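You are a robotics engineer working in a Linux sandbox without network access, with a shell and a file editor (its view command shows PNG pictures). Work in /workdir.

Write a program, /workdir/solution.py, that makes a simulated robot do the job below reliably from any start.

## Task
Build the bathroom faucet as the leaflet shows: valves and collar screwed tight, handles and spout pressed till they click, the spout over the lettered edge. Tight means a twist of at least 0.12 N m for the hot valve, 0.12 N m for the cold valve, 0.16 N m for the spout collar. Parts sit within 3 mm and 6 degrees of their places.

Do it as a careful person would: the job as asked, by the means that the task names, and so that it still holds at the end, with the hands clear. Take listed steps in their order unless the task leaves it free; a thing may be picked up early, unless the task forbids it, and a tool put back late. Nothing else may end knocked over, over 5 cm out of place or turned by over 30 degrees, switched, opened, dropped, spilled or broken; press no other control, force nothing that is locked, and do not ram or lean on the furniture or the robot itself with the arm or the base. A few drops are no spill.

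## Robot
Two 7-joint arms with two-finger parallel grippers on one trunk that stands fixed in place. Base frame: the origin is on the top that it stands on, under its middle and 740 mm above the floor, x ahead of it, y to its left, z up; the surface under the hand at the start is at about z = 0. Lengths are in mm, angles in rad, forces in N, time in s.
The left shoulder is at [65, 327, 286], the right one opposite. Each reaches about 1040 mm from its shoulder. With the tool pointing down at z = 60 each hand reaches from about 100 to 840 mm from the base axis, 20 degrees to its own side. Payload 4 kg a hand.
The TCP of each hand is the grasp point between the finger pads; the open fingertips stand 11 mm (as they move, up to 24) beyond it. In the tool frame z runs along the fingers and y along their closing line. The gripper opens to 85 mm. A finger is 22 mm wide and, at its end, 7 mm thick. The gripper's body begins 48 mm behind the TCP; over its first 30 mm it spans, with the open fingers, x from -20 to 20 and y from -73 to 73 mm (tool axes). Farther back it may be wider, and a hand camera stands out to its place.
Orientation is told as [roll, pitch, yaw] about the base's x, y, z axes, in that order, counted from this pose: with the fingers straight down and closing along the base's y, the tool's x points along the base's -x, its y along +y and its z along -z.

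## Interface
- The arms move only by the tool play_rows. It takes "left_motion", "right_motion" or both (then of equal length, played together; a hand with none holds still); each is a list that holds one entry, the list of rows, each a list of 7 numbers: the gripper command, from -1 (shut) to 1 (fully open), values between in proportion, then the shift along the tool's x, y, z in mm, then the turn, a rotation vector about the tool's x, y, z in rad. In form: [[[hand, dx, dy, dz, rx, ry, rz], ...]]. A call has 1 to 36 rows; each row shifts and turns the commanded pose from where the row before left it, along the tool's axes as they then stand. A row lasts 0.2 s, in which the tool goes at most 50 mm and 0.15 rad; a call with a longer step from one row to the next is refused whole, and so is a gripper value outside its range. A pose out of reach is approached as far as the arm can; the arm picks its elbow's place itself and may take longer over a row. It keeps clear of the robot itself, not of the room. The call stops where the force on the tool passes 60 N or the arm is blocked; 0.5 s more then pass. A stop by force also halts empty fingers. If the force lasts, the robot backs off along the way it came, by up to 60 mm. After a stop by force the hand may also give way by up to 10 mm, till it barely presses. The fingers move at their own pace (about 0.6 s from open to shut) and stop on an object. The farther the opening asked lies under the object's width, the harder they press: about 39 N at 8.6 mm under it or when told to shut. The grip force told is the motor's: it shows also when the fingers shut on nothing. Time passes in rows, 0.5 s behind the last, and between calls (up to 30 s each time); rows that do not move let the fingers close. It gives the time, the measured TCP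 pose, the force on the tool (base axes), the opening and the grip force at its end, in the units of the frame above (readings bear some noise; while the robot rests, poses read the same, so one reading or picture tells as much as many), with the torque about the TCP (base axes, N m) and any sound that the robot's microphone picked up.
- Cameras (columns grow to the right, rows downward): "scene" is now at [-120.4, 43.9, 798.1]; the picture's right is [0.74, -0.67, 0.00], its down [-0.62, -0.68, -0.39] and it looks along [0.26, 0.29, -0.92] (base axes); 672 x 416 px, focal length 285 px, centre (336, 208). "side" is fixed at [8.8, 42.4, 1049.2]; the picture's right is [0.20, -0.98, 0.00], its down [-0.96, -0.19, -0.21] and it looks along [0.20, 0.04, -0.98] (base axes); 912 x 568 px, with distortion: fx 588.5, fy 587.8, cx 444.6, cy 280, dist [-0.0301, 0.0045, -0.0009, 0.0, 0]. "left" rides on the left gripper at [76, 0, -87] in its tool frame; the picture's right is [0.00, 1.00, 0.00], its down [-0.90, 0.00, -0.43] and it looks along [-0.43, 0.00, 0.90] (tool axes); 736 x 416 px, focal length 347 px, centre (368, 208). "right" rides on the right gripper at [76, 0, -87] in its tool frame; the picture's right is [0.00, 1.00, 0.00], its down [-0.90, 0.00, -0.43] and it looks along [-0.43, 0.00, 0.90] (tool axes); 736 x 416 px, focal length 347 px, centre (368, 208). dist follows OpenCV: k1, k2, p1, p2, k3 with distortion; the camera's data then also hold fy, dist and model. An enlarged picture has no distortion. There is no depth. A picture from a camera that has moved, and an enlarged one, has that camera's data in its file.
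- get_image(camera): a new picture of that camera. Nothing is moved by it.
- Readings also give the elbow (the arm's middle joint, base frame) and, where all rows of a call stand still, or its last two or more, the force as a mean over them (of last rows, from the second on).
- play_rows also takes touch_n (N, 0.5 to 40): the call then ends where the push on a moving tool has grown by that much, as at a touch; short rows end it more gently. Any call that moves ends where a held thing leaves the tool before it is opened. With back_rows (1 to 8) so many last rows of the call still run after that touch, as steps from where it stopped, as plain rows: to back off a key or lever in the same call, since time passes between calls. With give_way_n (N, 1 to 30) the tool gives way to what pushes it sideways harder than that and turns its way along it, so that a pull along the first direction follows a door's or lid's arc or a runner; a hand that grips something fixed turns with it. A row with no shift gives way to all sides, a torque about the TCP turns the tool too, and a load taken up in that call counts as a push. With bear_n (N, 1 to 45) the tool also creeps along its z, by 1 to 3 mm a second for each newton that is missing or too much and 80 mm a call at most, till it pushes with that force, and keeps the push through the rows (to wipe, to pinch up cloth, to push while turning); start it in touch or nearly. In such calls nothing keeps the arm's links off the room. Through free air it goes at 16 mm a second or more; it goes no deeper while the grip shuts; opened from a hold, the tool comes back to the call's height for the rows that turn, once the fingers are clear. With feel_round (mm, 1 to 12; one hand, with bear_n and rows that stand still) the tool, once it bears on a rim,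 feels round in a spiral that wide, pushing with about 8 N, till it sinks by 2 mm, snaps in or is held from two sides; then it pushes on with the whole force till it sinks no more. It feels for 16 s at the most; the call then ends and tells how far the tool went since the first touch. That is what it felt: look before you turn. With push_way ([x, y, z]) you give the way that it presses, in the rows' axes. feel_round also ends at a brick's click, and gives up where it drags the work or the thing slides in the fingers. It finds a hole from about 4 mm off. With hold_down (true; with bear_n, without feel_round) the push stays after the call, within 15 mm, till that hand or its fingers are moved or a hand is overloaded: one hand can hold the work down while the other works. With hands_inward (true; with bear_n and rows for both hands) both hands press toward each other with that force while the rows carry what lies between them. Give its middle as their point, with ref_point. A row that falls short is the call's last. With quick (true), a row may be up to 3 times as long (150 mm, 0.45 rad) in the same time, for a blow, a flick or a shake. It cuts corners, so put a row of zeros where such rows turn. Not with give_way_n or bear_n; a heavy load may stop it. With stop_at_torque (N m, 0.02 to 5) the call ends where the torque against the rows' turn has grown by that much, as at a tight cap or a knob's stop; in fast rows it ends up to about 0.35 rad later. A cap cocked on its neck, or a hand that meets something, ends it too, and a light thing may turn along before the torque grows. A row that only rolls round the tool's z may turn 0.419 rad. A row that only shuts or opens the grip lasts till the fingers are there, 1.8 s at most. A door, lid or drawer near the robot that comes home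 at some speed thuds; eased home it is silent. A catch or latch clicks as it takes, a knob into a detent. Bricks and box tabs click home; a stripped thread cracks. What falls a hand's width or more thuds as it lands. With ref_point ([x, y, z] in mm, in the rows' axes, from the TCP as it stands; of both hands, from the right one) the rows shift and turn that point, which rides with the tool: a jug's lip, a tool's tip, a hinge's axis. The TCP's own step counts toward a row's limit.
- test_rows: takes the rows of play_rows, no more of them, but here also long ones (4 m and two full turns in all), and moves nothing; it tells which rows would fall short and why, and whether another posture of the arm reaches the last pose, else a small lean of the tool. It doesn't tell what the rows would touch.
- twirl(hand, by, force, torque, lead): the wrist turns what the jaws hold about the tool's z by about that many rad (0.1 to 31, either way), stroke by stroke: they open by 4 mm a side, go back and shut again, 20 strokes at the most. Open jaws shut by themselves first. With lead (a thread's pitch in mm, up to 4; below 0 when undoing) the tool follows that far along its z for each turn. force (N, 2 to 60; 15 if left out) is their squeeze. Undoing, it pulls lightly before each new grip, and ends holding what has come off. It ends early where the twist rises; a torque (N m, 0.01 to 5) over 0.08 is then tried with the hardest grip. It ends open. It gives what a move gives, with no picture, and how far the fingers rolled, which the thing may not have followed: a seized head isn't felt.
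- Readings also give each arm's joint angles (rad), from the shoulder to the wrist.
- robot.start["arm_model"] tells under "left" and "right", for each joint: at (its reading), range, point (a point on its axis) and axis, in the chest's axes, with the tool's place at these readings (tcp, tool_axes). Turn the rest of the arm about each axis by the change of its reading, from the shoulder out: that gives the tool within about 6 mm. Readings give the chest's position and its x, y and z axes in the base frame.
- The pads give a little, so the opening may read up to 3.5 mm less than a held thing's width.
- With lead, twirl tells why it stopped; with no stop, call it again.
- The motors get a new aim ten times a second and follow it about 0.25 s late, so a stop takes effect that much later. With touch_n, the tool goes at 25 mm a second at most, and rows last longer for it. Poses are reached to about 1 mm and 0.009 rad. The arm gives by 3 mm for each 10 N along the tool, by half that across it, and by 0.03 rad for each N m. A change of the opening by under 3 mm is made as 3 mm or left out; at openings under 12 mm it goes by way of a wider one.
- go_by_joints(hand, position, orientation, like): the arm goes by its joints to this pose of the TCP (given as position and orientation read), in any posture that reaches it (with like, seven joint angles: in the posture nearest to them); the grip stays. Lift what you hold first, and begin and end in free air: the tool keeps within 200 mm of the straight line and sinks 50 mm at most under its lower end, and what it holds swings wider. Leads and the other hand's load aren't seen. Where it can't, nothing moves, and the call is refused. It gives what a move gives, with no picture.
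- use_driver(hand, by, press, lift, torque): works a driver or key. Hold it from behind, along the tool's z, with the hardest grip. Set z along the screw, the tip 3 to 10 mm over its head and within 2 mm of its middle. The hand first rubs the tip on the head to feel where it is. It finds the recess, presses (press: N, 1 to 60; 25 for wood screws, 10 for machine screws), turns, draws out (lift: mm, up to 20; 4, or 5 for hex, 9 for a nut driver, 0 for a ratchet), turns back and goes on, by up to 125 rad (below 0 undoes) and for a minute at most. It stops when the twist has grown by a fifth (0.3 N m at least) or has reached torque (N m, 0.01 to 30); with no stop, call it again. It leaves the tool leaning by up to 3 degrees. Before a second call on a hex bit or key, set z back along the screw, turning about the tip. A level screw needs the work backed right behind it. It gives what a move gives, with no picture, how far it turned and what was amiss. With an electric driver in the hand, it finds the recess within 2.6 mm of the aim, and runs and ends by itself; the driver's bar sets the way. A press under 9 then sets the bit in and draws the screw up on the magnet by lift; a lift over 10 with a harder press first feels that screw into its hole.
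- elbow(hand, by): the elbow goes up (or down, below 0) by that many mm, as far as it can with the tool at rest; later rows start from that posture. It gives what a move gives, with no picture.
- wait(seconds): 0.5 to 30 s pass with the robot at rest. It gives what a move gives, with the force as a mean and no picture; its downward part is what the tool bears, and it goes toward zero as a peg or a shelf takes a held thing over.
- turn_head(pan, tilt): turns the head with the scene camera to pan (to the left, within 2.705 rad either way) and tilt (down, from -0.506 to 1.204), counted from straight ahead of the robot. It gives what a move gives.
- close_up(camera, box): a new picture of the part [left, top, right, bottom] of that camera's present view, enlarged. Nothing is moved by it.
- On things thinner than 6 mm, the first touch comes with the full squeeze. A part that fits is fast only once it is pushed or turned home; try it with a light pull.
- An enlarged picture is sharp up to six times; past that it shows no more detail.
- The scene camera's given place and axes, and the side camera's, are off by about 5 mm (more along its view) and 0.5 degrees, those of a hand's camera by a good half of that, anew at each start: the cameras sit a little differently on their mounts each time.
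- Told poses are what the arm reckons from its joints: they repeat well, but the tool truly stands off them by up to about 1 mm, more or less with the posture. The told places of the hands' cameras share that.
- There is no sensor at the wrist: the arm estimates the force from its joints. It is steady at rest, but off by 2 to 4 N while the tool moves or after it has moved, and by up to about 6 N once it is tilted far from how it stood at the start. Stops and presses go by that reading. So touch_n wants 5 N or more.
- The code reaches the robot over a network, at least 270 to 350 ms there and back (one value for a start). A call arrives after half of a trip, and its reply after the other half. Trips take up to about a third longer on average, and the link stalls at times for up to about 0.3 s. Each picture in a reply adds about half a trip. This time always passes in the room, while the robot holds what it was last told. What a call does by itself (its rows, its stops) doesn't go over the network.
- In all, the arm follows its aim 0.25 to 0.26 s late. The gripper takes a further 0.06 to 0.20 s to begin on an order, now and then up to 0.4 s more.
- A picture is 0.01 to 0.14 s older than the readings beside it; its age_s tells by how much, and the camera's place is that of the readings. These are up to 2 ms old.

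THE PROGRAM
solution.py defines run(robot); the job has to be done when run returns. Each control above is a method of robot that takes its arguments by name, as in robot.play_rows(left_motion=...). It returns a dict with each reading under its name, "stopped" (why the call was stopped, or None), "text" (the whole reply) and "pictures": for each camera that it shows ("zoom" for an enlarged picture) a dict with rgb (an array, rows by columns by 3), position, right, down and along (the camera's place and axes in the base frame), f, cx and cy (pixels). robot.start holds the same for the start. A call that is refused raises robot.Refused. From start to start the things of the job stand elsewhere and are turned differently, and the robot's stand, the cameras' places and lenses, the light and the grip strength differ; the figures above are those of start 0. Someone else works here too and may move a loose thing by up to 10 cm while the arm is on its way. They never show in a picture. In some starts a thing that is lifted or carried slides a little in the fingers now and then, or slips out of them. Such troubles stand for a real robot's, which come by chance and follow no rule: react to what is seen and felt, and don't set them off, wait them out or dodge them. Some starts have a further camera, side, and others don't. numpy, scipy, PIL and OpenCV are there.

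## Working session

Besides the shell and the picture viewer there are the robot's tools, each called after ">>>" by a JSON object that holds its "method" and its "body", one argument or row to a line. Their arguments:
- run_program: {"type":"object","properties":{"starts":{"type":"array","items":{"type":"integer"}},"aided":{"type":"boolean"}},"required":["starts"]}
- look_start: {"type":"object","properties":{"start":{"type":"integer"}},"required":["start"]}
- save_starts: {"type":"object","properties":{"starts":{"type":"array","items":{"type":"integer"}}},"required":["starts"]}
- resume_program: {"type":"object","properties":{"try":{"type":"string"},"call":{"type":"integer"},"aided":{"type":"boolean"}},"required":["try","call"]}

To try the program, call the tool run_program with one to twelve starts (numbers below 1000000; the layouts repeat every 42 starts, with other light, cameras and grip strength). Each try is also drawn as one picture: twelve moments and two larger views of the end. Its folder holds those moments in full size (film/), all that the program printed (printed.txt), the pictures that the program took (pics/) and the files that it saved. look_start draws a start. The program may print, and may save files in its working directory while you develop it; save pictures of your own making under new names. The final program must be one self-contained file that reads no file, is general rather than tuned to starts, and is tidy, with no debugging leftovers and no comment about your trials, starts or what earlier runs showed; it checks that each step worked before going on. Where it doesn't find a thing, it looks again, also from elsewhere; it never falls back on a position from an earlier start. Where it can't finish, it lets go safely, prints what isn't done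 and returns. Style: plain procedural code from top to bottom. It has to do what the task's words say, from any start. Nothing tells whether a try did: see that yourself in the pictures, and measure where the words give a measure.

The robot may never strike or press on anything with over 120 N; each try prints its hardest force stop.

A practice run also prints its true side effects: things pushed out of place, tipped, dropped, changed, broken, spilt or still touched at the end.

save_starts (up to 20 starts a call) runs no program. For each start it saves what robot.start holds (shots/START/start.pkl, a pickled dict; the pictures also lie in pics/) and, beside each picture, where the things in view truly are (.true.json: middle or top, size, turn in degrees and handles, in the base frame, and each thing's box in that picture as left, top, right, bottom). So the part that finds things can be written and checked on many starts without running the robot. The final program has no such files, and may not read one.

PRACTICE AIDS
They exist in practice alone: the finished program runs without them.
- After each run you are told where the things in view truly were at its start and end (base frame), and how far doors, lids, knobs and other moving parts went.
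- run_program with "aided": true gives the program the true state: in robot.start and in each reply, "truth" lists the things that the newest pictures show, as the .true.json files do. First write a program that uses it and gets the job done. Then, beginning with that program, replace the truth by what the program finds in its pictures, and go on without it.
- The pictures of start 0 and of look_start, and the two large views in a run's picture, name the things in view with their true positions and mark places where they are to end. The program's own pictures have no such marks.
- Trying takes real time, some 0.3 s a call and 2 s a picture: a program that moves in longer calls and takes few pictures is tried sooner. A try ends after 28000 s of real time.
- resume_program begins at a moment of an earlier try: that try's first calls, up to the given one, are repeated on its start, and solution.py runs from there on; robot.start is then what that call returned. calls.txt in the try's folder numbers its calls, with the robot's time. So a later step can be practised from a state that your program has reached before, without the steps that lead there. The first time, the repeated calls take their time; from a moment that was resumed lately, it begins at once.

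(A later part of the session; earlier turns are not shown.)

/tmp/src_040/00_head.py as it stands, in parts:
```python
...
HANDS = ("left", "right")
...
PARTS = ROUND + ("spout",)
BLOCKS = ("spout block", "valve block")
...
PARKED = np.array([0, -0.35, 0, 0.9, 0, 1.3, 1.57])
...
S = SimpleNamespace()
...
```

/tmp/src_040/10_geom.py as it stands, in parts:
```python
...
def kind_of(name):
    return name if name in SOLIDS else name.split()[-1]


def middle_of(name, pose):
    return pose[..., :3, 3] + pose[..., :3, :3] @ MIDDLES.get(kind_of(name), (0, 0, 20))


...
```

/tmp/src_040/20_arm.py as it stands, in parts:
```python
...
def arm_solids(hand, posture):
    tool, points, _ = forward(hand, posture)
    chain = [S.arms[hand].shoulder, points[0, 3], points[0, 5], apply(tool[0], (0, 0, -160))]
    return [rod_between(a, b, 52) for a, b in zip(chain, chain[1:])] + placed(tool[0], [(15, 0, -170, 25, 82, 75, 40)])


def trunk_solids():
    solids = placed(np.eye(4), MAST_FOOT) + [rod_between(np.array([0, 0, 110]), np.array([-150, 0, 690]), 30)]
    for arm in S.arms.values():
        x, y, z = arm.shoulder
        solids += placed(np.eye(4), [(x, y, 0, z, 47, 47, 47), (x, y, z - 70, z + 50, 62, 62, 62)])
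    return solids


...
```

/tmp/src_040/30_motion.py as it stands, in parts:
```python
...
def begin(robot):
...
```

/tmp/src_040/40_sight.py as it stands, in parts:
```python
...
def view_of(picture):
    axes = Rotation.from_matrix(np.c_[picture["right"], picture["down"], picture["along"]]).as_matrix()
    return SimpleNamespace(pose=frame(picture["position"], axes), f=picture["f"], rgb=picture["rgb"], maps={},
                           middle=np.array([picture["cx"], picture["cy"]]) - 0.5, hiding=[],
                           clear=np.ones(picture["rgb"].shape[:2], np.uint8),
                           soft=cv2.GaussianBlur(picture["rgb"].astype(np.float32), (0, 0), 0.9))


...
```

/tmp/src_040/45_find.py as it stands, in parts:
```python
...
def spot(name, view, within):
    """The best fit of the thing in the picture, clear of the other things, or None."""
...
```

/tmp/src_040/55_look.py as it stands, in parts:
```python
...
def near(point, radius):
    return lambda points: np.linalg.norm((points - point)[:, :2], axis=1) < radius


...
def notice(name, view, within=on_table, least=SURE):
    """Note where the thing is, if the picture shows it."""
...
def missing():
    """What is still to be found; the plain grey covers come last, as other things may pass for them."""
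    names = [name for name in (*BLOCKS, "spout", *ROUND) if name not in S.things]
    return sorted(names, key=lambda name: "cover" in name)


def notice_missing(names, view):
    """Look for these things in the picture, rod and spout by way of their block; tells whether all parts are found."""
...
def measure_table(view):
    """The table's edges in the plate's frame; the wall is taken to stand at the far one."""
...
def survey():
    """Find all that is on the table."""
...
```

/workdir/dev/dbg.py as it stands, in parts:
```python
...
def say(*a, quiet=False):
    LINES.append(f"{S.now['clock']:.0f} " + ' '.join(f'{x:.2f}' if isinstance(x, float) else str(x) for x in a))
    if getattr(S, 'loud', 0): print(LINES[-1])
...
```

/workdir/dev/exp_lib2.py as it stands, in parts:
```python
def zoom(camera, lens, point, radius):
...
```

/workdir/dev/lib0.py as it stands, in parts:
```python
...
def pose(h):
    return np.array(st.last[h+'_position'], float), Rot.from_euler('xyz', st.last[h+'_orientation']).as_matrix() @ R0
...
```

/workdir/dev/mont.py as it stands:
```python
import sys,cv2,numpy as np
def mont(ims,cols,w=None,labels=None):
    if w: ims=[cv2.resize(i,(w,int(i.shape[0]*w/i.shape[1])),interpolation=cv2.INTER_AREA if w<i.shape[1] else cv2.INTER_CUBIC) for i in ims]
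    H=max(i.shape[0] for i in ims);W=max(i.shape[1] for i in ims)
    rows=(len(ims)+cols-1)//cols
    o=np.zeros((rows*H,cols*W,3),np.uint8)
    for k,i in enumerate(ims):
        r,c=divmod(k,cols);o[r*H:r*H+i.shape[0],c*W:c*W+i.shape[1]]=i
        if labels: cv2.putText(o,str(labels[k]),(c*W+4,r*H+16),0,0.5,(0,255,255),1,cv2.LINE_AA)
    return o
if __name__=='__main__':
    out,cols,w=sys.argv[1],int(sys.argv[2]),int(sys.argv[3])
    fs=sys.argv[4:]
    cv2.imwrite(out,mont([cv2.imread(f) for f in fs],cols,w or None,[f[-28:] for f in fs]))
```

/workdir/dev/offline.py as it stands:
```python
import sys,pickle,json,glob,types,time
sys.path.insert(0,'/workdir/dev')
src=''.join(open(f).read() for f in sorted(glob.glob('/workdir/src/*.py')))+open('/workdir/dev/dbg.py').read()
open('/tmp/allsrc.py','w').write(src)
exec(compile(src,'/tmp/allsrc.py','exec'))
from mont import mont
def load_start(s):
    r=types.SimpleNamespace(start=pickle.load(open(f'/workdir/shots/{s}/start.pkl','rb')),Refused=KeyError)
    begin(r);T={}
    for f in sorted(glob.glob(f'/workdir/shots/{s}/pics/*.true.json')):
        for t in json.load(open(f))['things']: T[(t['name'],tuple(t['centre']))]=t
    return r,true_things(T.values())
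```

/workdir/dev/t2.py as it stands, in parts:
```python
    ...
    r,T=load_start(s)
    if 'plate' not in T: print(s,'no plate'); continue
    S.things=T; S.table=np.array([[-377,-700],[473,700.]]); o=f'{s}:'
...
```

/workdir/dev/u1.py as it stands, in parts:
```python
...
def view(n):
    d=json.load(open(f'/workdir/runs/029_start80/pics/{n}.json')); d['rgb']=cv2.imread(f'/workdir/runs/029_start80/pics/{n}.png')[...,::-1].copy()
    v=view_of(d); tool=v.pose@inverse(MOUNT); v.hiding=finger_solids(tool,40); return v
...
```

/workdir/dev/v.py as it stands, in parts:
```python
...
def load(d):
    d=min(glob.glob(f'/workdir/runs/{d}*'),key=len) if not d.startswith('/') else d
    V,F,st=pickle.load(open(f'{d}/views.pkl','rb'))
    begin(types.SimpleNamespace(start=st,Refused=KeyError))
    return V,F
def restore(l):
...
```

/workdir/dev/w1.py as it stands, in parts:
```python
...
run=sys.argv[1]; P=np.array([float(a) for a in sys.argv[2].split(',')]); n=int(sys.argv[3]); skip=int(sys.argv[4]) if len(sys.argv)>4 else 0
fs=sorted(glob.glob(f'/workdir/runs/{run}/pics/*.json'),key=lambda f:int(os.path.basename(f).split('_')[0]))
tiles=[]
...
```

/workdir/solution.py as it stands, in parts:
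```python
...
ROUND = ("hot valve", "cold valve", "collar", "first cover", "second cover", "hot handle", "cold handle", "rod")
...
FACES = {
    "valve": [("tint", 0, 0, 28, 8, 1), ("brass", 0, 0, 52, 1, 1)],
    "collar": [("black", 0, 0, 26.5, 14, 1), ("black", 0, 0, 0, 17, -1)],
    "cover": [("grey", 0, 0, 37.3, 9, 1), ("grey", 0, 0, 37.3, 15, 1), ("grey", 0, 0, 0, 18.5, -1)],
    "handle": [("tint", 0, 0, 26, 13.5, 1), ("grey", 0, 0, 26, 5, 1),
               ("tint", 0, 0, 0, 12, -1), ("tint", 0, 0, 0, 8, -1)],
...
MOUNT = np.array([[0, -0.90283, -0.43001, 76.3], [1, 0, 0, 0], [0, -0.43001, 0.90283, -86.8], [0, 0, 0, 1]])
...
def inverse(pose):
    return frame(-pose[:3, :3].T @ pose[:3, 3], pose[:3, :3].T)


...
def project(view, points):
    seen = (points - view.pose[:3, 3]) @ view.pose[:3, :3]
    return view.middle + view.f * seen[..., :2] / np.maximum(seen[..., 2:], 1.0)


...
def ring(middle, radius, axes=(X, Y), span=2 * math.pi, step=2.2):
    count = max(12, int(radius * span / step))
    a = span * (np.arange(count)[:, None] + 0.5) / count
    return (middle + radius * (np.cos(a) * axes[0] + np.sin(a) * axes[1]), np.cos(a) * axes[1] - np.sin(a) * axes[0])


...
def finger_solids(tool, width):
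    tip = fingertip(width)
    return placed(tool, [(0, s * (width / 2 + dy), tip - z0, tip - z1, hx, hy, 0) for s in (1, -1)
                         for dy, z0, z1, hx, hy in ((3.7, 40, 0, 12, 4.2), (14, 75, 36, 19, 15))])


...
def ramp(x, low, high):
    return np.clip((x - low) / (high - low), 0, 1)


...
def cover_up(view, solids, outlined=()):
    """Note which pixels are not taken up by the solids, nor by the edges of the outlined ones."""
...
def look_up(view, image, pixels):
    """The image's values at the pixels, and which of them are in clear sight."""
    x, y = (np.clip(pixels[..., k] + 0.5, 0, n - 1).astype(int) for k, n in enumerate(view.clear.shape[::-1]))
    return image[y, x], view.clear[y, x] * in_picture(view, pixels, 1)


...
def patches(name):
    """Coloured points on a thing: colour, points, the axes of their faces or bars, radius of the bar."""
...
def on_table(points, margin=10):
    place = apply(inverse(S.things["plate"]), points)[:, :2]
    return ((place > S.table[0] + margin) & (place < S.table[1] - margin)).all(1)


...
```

View /workdir/view/a.png

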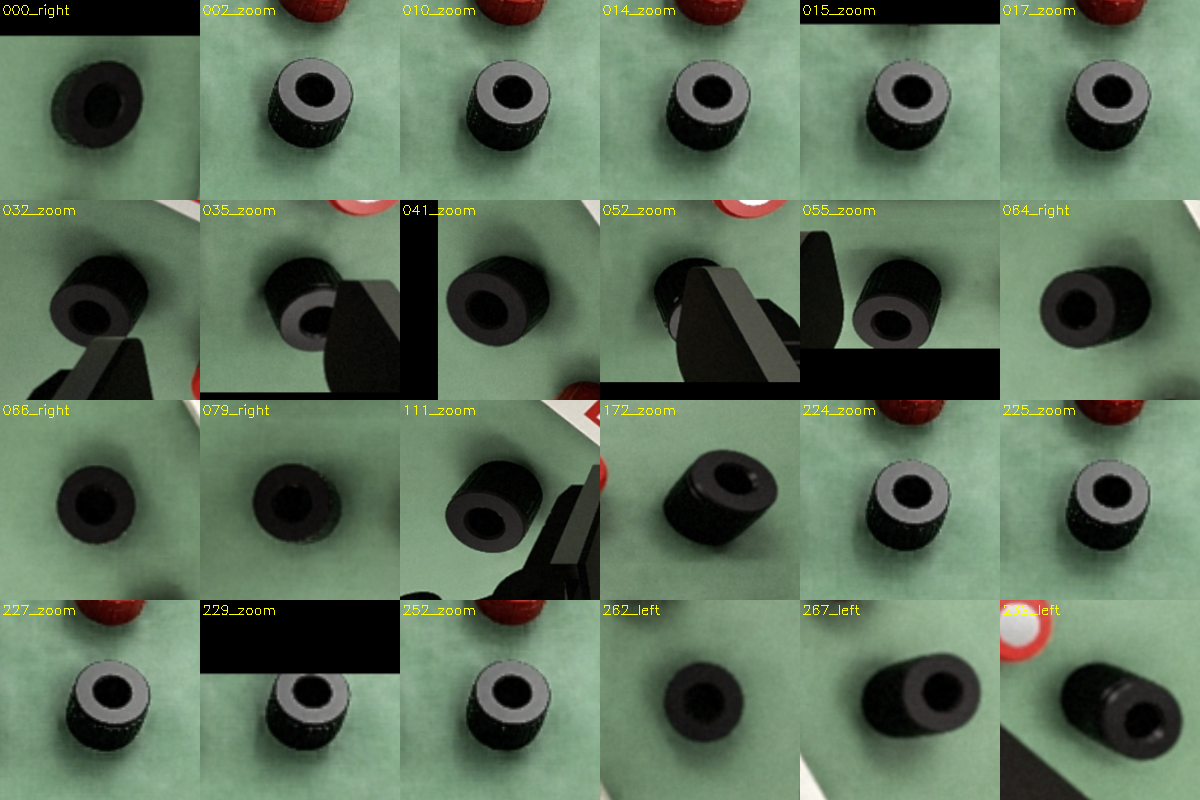

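```bash
cd /workdir; cat dev/build.sh; cat dev/dbg.py; cat dev/exp_j.py; cat dev/final.py; ls dev
```

```text
#!/bin/bash
# usage: build.sh [extra files]
cd /workdir; cat src/*.py "$@" > solution.py; python3 -m py_compile solution.py


import pickle
GRAINS['spout end'] = GRAINS['spout']
np.set_printoptions(precision=2, suppress=True, linewidth=170)
def extra(r):
    return ' | '.join(l for l in r['text'].split('\n') if not l.startswith(('clock', 'left_', 'right_', 'chest', 'head', 'left joints', 'right joints', 'truth')))
def brief(h, tag=''):
    r = S.now
    print(tag, f"t{r['clock']:.1f} p{r[h+'_position']} o{r[h+'_orientation']} F{r[h+'_force']} T{r[h+'_ft_torque']} w{r[h+'_gripper_width']} g{r[h+'_grip_force']} q7={joints(h)[6]}", extra(r))
def truth(name):
    return [t for t in S.robot.get_image(camera='scene')['truth'] if t['name'] == name]
def true_things(T):
    things = {}
    for t in T:
        n, c, yaw = t['name'], np.array(t['centre']), math.radians(t['yaw'])
        if n.endswith('valve'):
            tl = math.radians(t['tilt']); a = np.array([math.sin(yaw)*math.sin(tl), -math.cos(yaw)*math.sin(tl), math.cos(tl)])
            yy = unit(np.cross(Z, a)) if tl > .1 else Y; things[n] = frame(c - 26*a - [0, 0, .5], np.c_[np.cross(yy, a), yy, a])
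        elif n == 'valve cover': things['second cover' if 'first cover' in things else 'first cover'] = flat(*c[:2])
        elif n.endswith('handle'): things[n.split()[0] + ' handle'] = flat(*c[:2])
        elif n == 'spout collar': things['collar'] = flat(*c[:2])
        elif n == 'plug rod': things['rod'] = flat(*c[:2], 0, 4)
        elif n == 'faucet spout': things['spout'] = flat(*c[:2], yaw - math.pi/2, 5) @ frame((-34, 0, 0))
        elif n == 'leaflet': things[n] = flat(*c[:2], yaw + math.pi/2) @ frame((-96, 0, 0))
        else: things[n] = flat(*c[:2], yaw + math.pi/2)
    if 'valve block' in things:
        things['plate'] = things['valve block'] @ frame((40, -235, 0)); things['wall'] = things['plate'] @ frame((470, 0, 0))
    return things
def ps(P): return f"{P[:3,3].round(1)} z{(P[:3,2]*1000).round()} y{heading(P[:3,0]):.2f}"
LINES=[]
def say(*a, quiet=False):
    LINES.append(f"{S.now['clock']:.0f} " + ' '.join(f'{x:.2f}' if isinstance(x, float) else str(x) for x in a))
    if getattr(S, 'loud', 0): print(LINES[-1])
VIEWS=[]; FOUND=[]
def _log(name, view, found=0):
    if not getattr(S, 'saving', 0): return
    if found == 0:
        view.n = len(VIEWS); say('   view', view.n, name)
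        VIEWS.append(dict(tag=name, pose=view.pose, tool=getattr(view, 'tool', None), f=view.f, middle=view.middle, jpg=cv2.imencode('.jpg', view.rgb[..., ::-1], [1, 95])[1], things=dict(S.things), q={h: joints(h) for h in HANDS}, w={h: opening(h) for h in HANDS}, mount=dict(S.mount), clock=S.now['clock'], held=S.held and dict(vars(S.held)), hiding=view.hiding, toppled=set(S.toppled), table=getattr(S, 'table', None), plates=dict(S.plates), offsets={h: list(o) for h, o in S.offsets.items()}, done=list(S.done), head_error=S.head_error, fences=S.fences, truth=S.now.get('truth'), last_seen=dict(S.last_seen)))
    elif found is not None:
        FOUND.append(dict(name=name, n=view.n, cam=view.pose, **{k: v for k, v in vars(found).items()}))
        if getattr(found, 'quality', 0) > .25: say('     found', name, round(found.quality, 2), middle_of(name, found.pose).round())
S.log = _log
NOTES=[]
def note(what, **k):
    NOTES.append(dict(what=what, clock=S.now['clock'], things=dict(S.things), q={h: joints(h) for h in HANDS}, w={h: opening(h) for h in HANDS}, held=S.held and dict(vars(S.held)), **k)); say('   note', len(NOTES) - 1, what)
_call = call
def call(control, **a):
    r = _call(control, **a); t = extra(r); t = re.sub(r'stops so far[^|]*\|?', '', t)
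    odd = re.search('leant|thud|crack|left the tool|out of reach|blocked|fell short', t) or (r.get('stopped') and control != 'twirl' and 'as was asked' not in t and 'sank and bears' not in t)
    if odd: say('ODD', control, {k: v for k, v in a.items() if 'motion' not in k and k not in ('position', 'orientation', 'like')}, t[:200])
    return r
_run = run
def run(robot):
    import time
    S.saving = 1; t = time.process_time()
    try: _run(robot)
    except Exception:
        import traceback; say('CRASH', traceback.format_exc()); print('CRASH', traceback.format_exc().split('\n')[-2])
    finally:
        say('cpu', time.process_time() - t)
        open('say.txt', 'w').write('\n'.join(LINES))
        pickle.dump((VIEWS, FOUND, {k: ({c: dict(p, rgb=p['rgb'].shape) for c, p in v.items()} if k == 'pictures' else v) for k, v in S.robot.start.items()}), open('views.pkl', 'wb'))
        pickle.dump(NOTES, open('notes.pkl', 'wb'))

_deliver_plain = deliver
_DROPPED = set()
def deliver(name):
    held = S.held
    if name not in _DROPPED and not held.rests:
        _DROPPED.add(name); hand = held.hand
        rng = np.random.default_rng(int(abs(S.robot.start['left_position'][0]) * 10) + len(_DROPPED))
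        place = set_down(name, held, *seat_poses(name))
        if place:
            park(other(hand))
            way = [joints(hand)] + route(hand, place.posture, present_balls(hand), things_about() + robot_about(hand) + S.fences + S.bumps)
            lines = [joint_line(a, b) for a, b in zip(way, way[1:])]
            left = int(sum(map(len, lines)) * rng.uniform(0, 0.5))
            for q in lines:
                hop(hand, q[min(left, len(q) - 1)]); left -= len(q)
                if left < 0: break
            say('DROP', name, tool_pose(hand)[:3, 3])
            set_opening(hand, held.grip.width + 14); set_opening(hand, 0)
    _deliver_plain(name)
import glob,ast,re,collections
src=''.join(open(f).read() for f in sorted(glob.glob('/workdir/src/*.py')))
out=''.join(l for l in src.splitlines(True) if '# DEBUG' not in l)
out=re.sub(r'    best = (max\(.*\))\n    return best\n',r'    return \1\n',out)
tree=ast.parse(out); open('/workdir/solution.py','w').write(out)
names=collections.Counter(re.findall(r'[A-Za-z_]\w*',out))
top=[n.name for n in tree.body if isinstance(n,(ast.FunctionDef,ast.ClassDef))]+[x.id for n in tree.body if isinstance(n,ast.Assign) for t in n.targets for x in ast.walk(t) if isinstance(x,ast.Name)]+[a.asname or a.name for n in tree.body if isinstance(n,(ast.Import,ast.ImportFrom)) for a in n.names]
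print('unused top:',[n for n in top if names[n]<2 and n!='run'])
import builtins
for f in [n for n in tree.body if isinstance(n,ast.FunctionDef)]:
    st={x.id for x in ast.walk(f) if isinstance(x,ast.Name) and isinstance(x.ctx,ast.Store)}|{x.arg for x in ast.walk(f) if isinstance(x,ast.arg)}
    ld={x.id for x in ast.walk(f) if isinstance(x,ast.Name) and isinstance(x.ctx,ast.Load)}
    inner={x.name for x in ast.walk(f) if isinstance(x,(ast.FunctionDef,ast.ExceptHandler))}
    if st-ld-{'_'}: print('unused in',f.name,st-ld-{'_'})
    if ld-st-set(top)-set(dir(builtins))-inner: print('UNDEFINED in',f.name,ld-st-set(top)-set(dir(builtins))-inner)
attrs=collections.Counter(re.findall(r'\bS\.(\w+)',out)); print('rare S attrs',[a for a,c in attrs.items() if c<3])
for i,l in enumerate(out.splitlines(),1):
    if len(l)>120: print(i,len(l),l)
print(len(out.splitlines()),'lines')
build.sh
c1.py
c2.py
c3.py
c3s.py
c4.py
c5.py
data.py
dbg.py
e1.py
ed.py
exp_a.py
exp_b.py
exp_c.py
exp_d.py
exp_e.py
exp_f.py
exp_g.py
exp_h.py
exp_i.py
exp_j.py
exp_k.py
exp_lib.py
exp_lib2.py
final.py
g1.py
g2.py
g3.pkl
g3.py
g4.pkl
g4.py
g5.py
g6.py
g7.py
g8.py
geo1.pkl
geo2.pkl
k1.py
k2.py
k3.py
k4.py
k5.py
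k6.py
k7.py
lib0.py
mont.py
odd.sh
offline.py
q1.py
q2.py
q3.py
q4.py
q5.py
q6.py
q7.py
r1.py
r2.py
resume.py
s.sh
t1.py
t2.py
t3.py
t4.py
t5.py
truth.py
truth2.py
u1.py
u2.py
u3.py
u4.py
u5.py
u6.py
u7.py
v.py
vis0.py
w1.py
```

```bash
cd /workdir; cat > dev/exp_s.py <<'E'

def _run(robot):
    begin(robot); survey()
    for n, p in S.things.items(): say('THING', n, middle_of(n, p).round())
E
dev/build.sh dev/dbg.py dev/exp_s.py; cat dev/v.py | head -40
```

```text
from offline import *
def load(d):
    d=min(glob.glob(f'/workdir/runs/{d}*'),key=len) if not d.startswith('/') else d
    V,F,st=pickle.load(open(f'{d}/views.pkl','rb'))
    begin(types.SimpleNamespace(start=st,Refused=KeyError))
    return V,F
def restore(l):
    rgb=cv2.imdecode(l['jpg'],1)[...,::-1].copy(); p=l['pose']
    v=view_of(dict(position=p[:3,3],right=p[:3,0],down=p[:3,1],along=p[:3,2],f=l['f'],rgb=rgb,cx=l['middle'][0]+.5,cy=l['middle'][1]+.5))
    v.tool=l['tool']; v.hiding=l['hiding']
    S.now=dict(S.now)
    for h in HANDS: S.now[h+'_joint angles']=l['q'][h]; S.now[h+'_gripper_width']=l['w'][h]
    S.things=dict(l['things']); S.mount=dict(l['mount']); S.toppled=set(l['toppled']); S.table=l['table']
    S.held=l['held'] and SimpleNamespace(**l['held'])
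    if l['tool'] is not None: S.aim[l['tag']]=l['tool']
    return v
def draw(im,v,n,pose,col=(255,0,255),cam=None):
    if cam is not None: v=SimpleNamespace(**{**vars(v),'pose':cam})
    P,_=outline(kind_of(n),apply(inverse(pose),v.pose[:3,3])); P=apply(pose,P); P=P[unhidden(P,v.pose[:3,3],solids_of(n,pose))]
    for w in project(v,P):
        if abs(w).max()<5000: cv2.circle(im,(int(w[0]*16),int(w[1]*16)),16,col,-1,cv2.LINE_AA,4)
def save(ims,cols=2,w=None,labels=None,out='/workdir/view/a.png'):
    cv2.imwrite(out,mont([i[...,::-1].copy() for i in ims],cols,w,labels))
if __name__=='__main__':
    V,F=load(sys.argv[1]); ims=[]; ks=[int(k) for k in sys.argv[2].split(',')]
    for k in ks:
        v=restore(V[k]); im=v.rgb.copy(); any_=False
        if 'raw' not in sys.argv:
          for f in F:
            if f['n']==k and f.get('quality',1)>=0: draw(im,v,f['name'],f['pose'],cam=f['cam']); any_=True
          if not any_ and 'plate' in S.things: draw(im,v,'plate',S.things['plate'],(255,255,0))
        ims.append(im)
    save(ims,2 if len(ims)<5 else 3,None if len(ims)<5 else 600,ks)
```

>>> {"method": "run_program", "body": {
  "starts": [88]
}}

```text
start 88: the program ran to its end; ended at 119 s after 44 calls; force stops 0; side effects: none; picture: runs/041_start88/film.png
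truly, at the start (base frame, mm): valve cover middle [435.0, 84.0, 19.0], turned 12.0 degrees; valve cover middle [193.0, 123.0, 19.0], turned 151.0 degrees; plug rod middle [762.0, -9.0, 41.0], turned -18.0 degrees; hot valve middle [591.0, 108.0, 12.0], turned -64.0 degrees; hot faucet handle middle [447.0, -189.0, 13.0], turned -56.0 degrees; cold valve middle [221.0, 42.0, 12.0], turned -2.0 degrees; cold faucet handle middle [737.0, -193.0, 13.0], turned -73.0 degrees; spout collar middle [372.0, -179.0, 13.0], turned -160.0 degrees; faucet spout middle [679.0, -20.0, 80.0], turned -18.0 degrees; leaflet middle [578.0, 264.0, 133.0], turned 4.0 degrees; valve block middle [235.0, -88.0, 10.0], turned 0.0 degrees; spout block middle [723.0, 3.0, 17.0], turned -18.0 degrees
truly, at the end (base frame, mm): valve cover middle [435.0, 84.0, 19.0], turned 12.0 degrees; valve cover middle [193.0, 123.0, 19.0], turned 151.0 degrees; plug rod middle [762.0, -9.0, 41.0], turned -18.0 degrees; hot valve middle [591.0, 108.0, 12.0], turned -64.0 degrees; hot faucet handle middle [447.0, -189.0, 13.0], turned -56.0 degrees; cold valve middle [221.0, 42.0, 12.0], turned -2.0 degrees; cold faucet handle middle [737.0, -193.0, 13.0], turned -73.0 degrees; spout collar middle [372.0, -179.0, 13.0], turned -160.0 degrees; faucet spout middle [679.0, -20.0, 80.0], turned -18.0 degrees; spout block middle [723.0, 3.0, 17.0], turned -18.0 degrees; leaflet middle [578.0, 264.0, 133.0], turned 4.0 degrees
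```

```bash
cd /workdir; cat runs/041_start88/say.txt
```

```text
0    view 0 scene
0      found plate 0.26 [464. -53.  20.]
0    view 1 scene
0      found plate 0.64 [466. -54.  19.]
14    view 2 scene
14    view 3 scene
14      found plate 0.63 [464. -52.  20.]
14      found spout block 0.70 [713.  -1.  20.]
14      found valve block 0.86 [233. -93.  20.]
14      found leaflet 0.58 [580. 176.  20.]
20    view 4 scene
20    view 5 scene
20      found spout block 0.67 [714.  -0.  20.]
20      found hot valve 0.53 [586. 105.  12.]
20      found hot handle 0.81 [ 442. -192.   13.]
20      found cold handle 0.54 [ 730. -195.   13.]
20      found first cover 0.48 [427.  78.  20.]
20      found second cover 0.36 [ 362. -181.   20.]
20    view 6 scene
20      found cold valve 0.62 [216.  41.  12.]
20      found second cover 0.47 [188. 115.  20.]
20    view 7 scene
20      found spout block 0.63 [715.  -1.  19.]
20      found spout 0.58 [671. -16.  95.]
20    view 8 scene
20      found spout block 0.29 [239. -51.  20.]
20    view 9 scene
20      found spout block 0.34 [686.   8.  19.]
20    view 10 scene
20      found collar 0.47 [ 355. -176.   12.]
20    view 11 scene
20    view 12 scene
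20      found spout block 0.60 [714.  -1.  20.]
20    view 13 scene
20    view 14 scene
20    view 15 scene
20    view 16 scene
48    view 17 left
56    view 18 left
62    view 19 left
70    view 20 left
70 calibrated left 4 0.6536637 [-1.93 -1.22  7.94] [-0.76 -2.67 -1.98] [470.4 -47.2   0. ] z[   0.    0. 1000.] y1.57 [6.72 5.23 0.22]
91    view 21 right
99    view 22 right
104    view 23 right
111    view 24 right
111 calibrated right 4 0.6940718 [ 3.25 -2.16  0.42] [ 0.76 -4.2  -2.85] [469.9 -48.4   0. ] z[   0.    0. 1000.] y1.57 [-0.53 -1.18  0.  ]
118    view 25 right
118      found spout block 0.95 [724.   3.  19.]
118      found rod 0.74 [762.  -9.  59.]
118 THING plate [470. -47.  20.]
118 THING wall [470. 425.  20.]
118 THING spout block [724.   3.  19.]
118 THING valve block [239. -87.  20.]
118 THING leaflet [588. 181.  20.]
118 THING hot valve [593. 109.  12.]
118 THING hot handle [ 449. -187.   13.]
118 THING cold handle [ 736. -191.   13.]
118 THING first cover [434.  84.  20.]
118 THING cold valve [223.  47.  12.]
118 THING second cover [196. 121.  20.]
118 THING spout [678. -11.  96.]
118 THING collar [ 361. -171.   12.]
118 THING rod [762.  -9.  59.]
118 cpu 17.83
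```

```bash
cd /workdir/dev; cat offline.py; cat > w2.py <<'E'
from v import *
import json
V,F=load('041_start88')
def pic(f):
    j=json.load(open(f'/workdir/runs/040_start88/pics/{f}.json')); j['rgb']=cv2.imread(f'/workdir/runs/040_start88/pics/{f}.png')[...,::-1].copy(); return view_of(j)
restore(V[5]); hiding=V[5]['hiding']
for f in '014 015 016 017 019 020 021 022 023 024 026 027'.split():
    v=pic(f+'_zoom'); v.hiding=hiding; before=set(S.things)
    notice_missing(missing(),v)
    print(f,{n:middle_of(n,p).round().tolist() for n,p in S.things.items() if n not in before})
E
python3 w2.py
```

```text
import sys,pickle,json,glob,types,time
sys.path.insert(0,'/workdir/dev')
src=''.join(open(f).read() for f in sorted(glob.glob('/workdir/src/*.py')))+open('/workdir/dev/dbg.py').read()
open('/tmp/allsrc.py','w').write(src)
exec(compile(src,'/tmp/allsrc.py','exec'))
from mont import mont
def load_start(s):
    r=types.SimpleNamespace(start=pickle.load(open(f'/workdir/shots/{s}/start.pkl','rb')),Refused=KeyError)
    begin(r);T={}
    for f in sorted(glob.glob(f'/workdir/shots/{s}/pics/*.true.json')):
        for t in json.load(open(f))['things']: T[(t['name'],tuple(t['centre']))]=t
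    return r,true_things(T.values())
014 {'hot valve': [586.0, 105.0, 12.0], 'hot handle': [442.0, -192.0, 13.0], 'cold handle': [723.0, -193.0, 14.0], 'first cover': [362.0, -179.0, 20.0], 'second cover': [427.0, 78.0, 20.0]}
015 {'cold valve': [217.0, 41.0, 11.0]}
016 {'spout': [672.0, -16.0, 95.0]}
017 {}
019 {}
020 {}
021 {}
022 {}
023 {}
024 {}
026 {}
027 {}
```

```bash
cd /workdir/dev; nproc; cat > w3.py <<'E'
from offline import *
import os,multiprocessing as mp
cv2.setNumThreads(1)
def one(d):
    n=int(d.split('start')[1]); r,T=load_start(n%42)
    fs=sorted(glob.glob(d+'/pics/*.json'),key=lambda f:int(os.path.basename(f).split('_')[0]))
    fs=[f for f in fs if not os.path.basename(f).startswith('000') and 'true' not in f]
    pics=[]
    for f in fs:
        j=json.load(open(f))
        if not(j['position'][0]<0 and j['position'][2]>750): break
        j['rgb']=cv2.imread(f[:-5]+'.png')[...,::-1].copy(); j['wide']='scene' in f; pics.append(j)
    for h in HANDS: S.now[h+'_joint angles']=np.r_[PARKED]
    hid=trunk_solids()+[s for h in HANDS for s in arm_solids(h,PARKED)]
    def V(j):
        v=view_of(j); v.hiding=hid; return v
    wides=[k for k,j in enumerate(pics) if j['wide']]
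    k=next(k for k in wides[1:] if k+1<len(pics) and not pics[k+1]['wide'])
    if 'plate' not in T: T['plate']=None
    rough=spot('plate',V(pics[k]),near(np.zeros(3),900)); 
    notice('plate',V(pics[k+1]),near(rough.pose[:3,3],40),.33)
    if 'plate' not in S.things: return d,'no plate'
    wide=V(pics[k]); measure_table(wide)
    for b in BLOCKS: notice(b,wide,least=.45)
    notice('leaflet',wide,least=.45)
    for j in pics[wides[-1]+1:]:
        if notice_missing(missing(),V(j)): break
    out=[]
    for name in PARTS:
        if name not in S.things:
            if name!='rod': out.append('MISS '+name)
            continue
        m=middle_of(name,S.things[name]); ds={t:np.linalg.norm((middle_of(t,T[t])-m)[:2]) for t in PARTS if t in T}
        t=min(ds,key=ds.get); own=[v for q,v in ds.items() if q==name or (kind_of(q)=='cover'==kind_of(name))]
        if not own or min(own)>25: out.append(f'FALSE {name} at {m.round()} near {t} {ds[t]:.0f}'+(' (no truth)' if not own else ''))
    return d,out
if __name__=='__main__':
    ds=[d for r in sys.argv[1:] for d in sorted(glob.glob(f'/workdir/runs/{r}_start*'))]
    def safe(d):
        try: return one(d)
        except Exception as e: return d,repr(e)
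    with mp.Pool(os.cpu_count()) as p:
        for d,o in p.imap(safe,ds):
            if o: print(os.path.basename(d),o,flush=True)
    print(len(ds))
E
OMP_NUM_THREADS=1 OPENBLAS_NUM_THREADS=1 timeout 560 python3 w3.py 026 027 028 029 040
```

```text
2
026_start16 ['MISS second cover']
026_start4 ['MISS collar']
026_start7 ['MISS collar']
027_start50 ['MISS cold valve']
027_start57 ['MISS second cover']
027_start62 ['MISS cold valve']
027_start65 ['MISS second cover']
028_start66 ['MISS second cover']
028_start76 ['MISS cold valve']
029_start102 ['MISS collar']
029_start105 ['MISS second cover']
029_start117 ['MISS cold valve']
029_start79 ['MISS hot valve']
029_start84 ['MISS cold valve']
029_start93 ['MISS second cover']
029_start96 ['MISS hot valve', 'MISS second cover']
040_start108 ['MISS second cover']
040_start126 ['MISS cold valve']
040_start81 ['FALSE hot valve at [306. 574.  12.] near collar 159 (no truth)']
040_start83 ['MISS collar']
040_start88 ['MISS collar', 'FALSE first cover at [ 362. -180.   20.] near collar 10']
040_start91 ['MISS collar']
52
```

```bash
cd /workdir/dev; cat > w4.py <<'E'
from offline import *
import os
tiles=[]
for a in sys.argv[1:]:
    d,name=a.split(':'); name=name.replace('_',' '); n=int(d.split('start')[1]); r,T=load_start(n%42); P=middle_of(name,T[name])
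    for f in sorted(glob.glob(f'/workdir/runs/{d}/pics/*zoom.json'),key=lambda f:int(os.path.basename(f).split('_')[0]))[2:14]:
        j=json.load(open(f))
        if j['position'][0]>0: continue
        A=np.c_[j['right'],j['down'],j['along']]; s=(P-j['position'])@A
        fl=j['f']; px=np.array([j['cx'],j['cy']])+fl*s[:2]/s[2]
        im=cv2.imread(f[:-5]+'.png'); h,w=im.shape[:2]
        if not(30<px[0]<w-30 and 30<px[1]<h-30): continue
        r=55*fl/s[2]; M=np.array([[100/r,0,100-px[0]*100/r],[0,100/r,100-px[1]*100/r]])
        t=cv2.warpAffine(im,M,(200,200)); cv2.putText(t,d+' '+name[:8],(2,14),0,0.45,(0,255,255),1); tiles.append(t); break
while len(tiles)%6: tiles.append(np.zeros((200,200,3),np.uint8))
cv2.imwrite('/workdir/view/a.png',np.vstack([np.hstack(tiles[i:i+6]) for i in range(0,len(tiles),6)]))
E
python3 w4.py 026_start4:collar 026_start7:collar 029_start102:collar 040_start83:collar 040_start91:collar 040_start88:collar 027_start50:cold_valve 027_start62:cold_valve 028_start76:cold_valve 029_start117:cold_valve 029_start79:hot_valve 029_start84:cold_valve
```

```text
Traceback (most recent call last):
  File "/workdir/dev/w4.py", line 5, in <module>
    d,name=a.split(':'); name=name.replace('_',' '); n=int(d.split('start')[1]); r,T=load_start(n%42); P=middle_of(name,T[name])
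                                                                                                                        ~^^^^^^
KeyError: 'cold valve'
```

View /workdir/view/a.png

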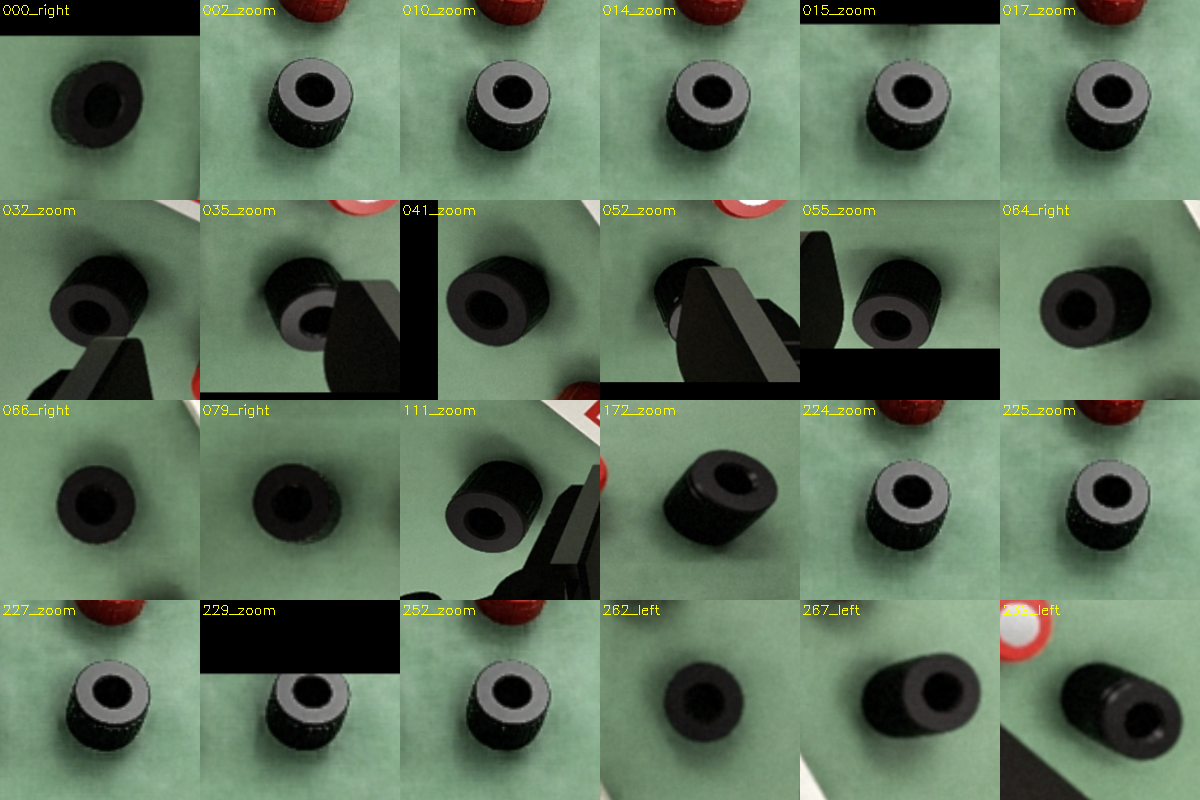

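```bash
cd /workdir/dev; sed -i 's/; P=middle_of(name,T\[name\])/\n    if name not in T: continue\n    P=middle_of(name,T[name])/' w4.py; python3 w4.py 026_start4:collar 026_start7:collar 029_start102:collar 040_start83:collar 040_start91:collar 040_start88:collar 027_start50:cold_valve 027_start62:cold_valve 028_start76:cold_valve 029_start117:cold_valve 029_start79:hot_valve 029_start84:cold_valve && echo ok
```

```text
ok
```

View /workdir/view/a.png

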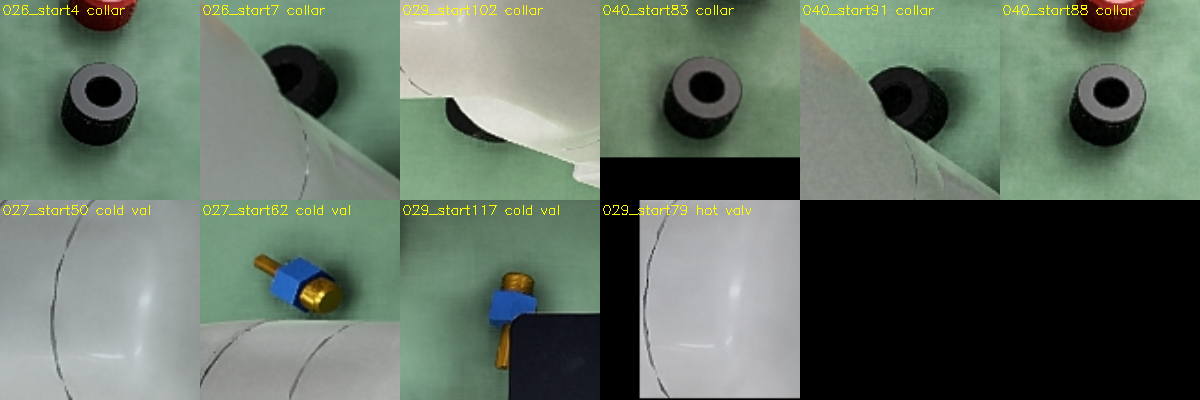

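```bash
cd /workdir
cd dev; cat ed.py; cat > w5.py <<'E'
from offline import *
import os,multiprocessing as mp
cv2.setNumThreads(1)
_cm=colour_map
def colour_map(view,colour):
    if colour=='dull':
        if colour not in view.maps: view.maps[colour]=np.maximum(_cm(view,'black'),_cm(view,'grey'))
        return view.maps[colour]
    if colour=='dark':
        if colour not in view.maps: view.maps[colour]=ramp(view.soft.max(2),90,60)
        return view.maps[colour]
    return _cm(view,colour)
MODELS=[FACES['collar'],[("dark",0,0,26.5,6.5,1),("dull",0,0,26.5,14,1),("black",0,0,0,17,-1)]]
def one(d):
    n=int(d.split('start')[1]); r,T=load_start(n%42); out=[]
    if 'collar' not in T or 'plate' not in T: return out
    fs=sorted(glob.glob(d+'/pics/*.json'),key=lambda f:int(os.path.basename(f).split('_')[0]))
    fs=[f for f in fs if not os.path.basename(f).startswith('000') and 'true' not in f and 'scene' not in f]
    hid=trunk_solids()+[s for h in HANDS for s in arm_solids(h,PARKED)]
    S.things={k:T[k] for k in T if k not in ROUND}; S.table=np.array([[-380,-900],[470,900]])
    P=middle_of('collar',T['collar']); heads=0
    for f in fs[2:42]:
        j=json.load(open(f)); head=j['position'][0]<0 and j['position'][2]>750
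        heads+=head
        if head and heads>3: continue
        j['rgb']=cv2.imread(f[:-5]+'.png')[...,::-1].copy(); v=view_of(j)
        v.hiding=hid if head else trunk_solids()+finger_solids(v.pose@inverse(MOUNT),85)
        cover_up(v,v.hiding); shown=look_up(v,v.clear,project(v,P+ring(0,22)[0]))[1].mean()>.95
        if not shown and not head and hash(f)%4: continue
        row=[os.path.basename(d),os.path.basename(f),head,shown]
        for m in MODELS:
            FACES['collar']=m; patches.cache_clear()
            a=spot('collar',v,near(P,50)) if shown else None
            b=spot('collar',v,lambda p: on_table(p)&~near(P,70)(p))
            row+=[a.quality if a else 0,np.linalg.norm(middle_of('collar',a.pose)-P) if a else -1,b.quality if b else 0,middle_of('collar',b.pose).round() if b else None]
        out.append(row)
    return out
if __name__=='__main__':
    ds=[d for r in sys.argv[1:] for d in sorted(glob.glob(f'/workdir/runs/{r}_start*'))]
    with mp.Pool(2) as p: R=sum(p.map(one,ds,1),[])
    pickle.dump(R,open('/tmp/w5.pkl','wb')); print(len(R))
E
OMP_NUM_THREADS=1 OPENBLAS_NUM_THREADS=1 timeout 570 python3 w5.py 026 028 029 040
```

```text
import os
os.chdir('/workdir')
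def sub(p, pairs):
    s=open(p).read()
    for a,b in pairs:
        assert a in s, (p,a)
        s=s.replace(a,b,1)
    open(p,'w').write(s)
def block(p, start, end, new):
    s=open(p).read(); i=s.index(start); j=s.index(end,i+1) if end else len(s); open(p,'w').write(s[:i]+new+s[j:])
486
```

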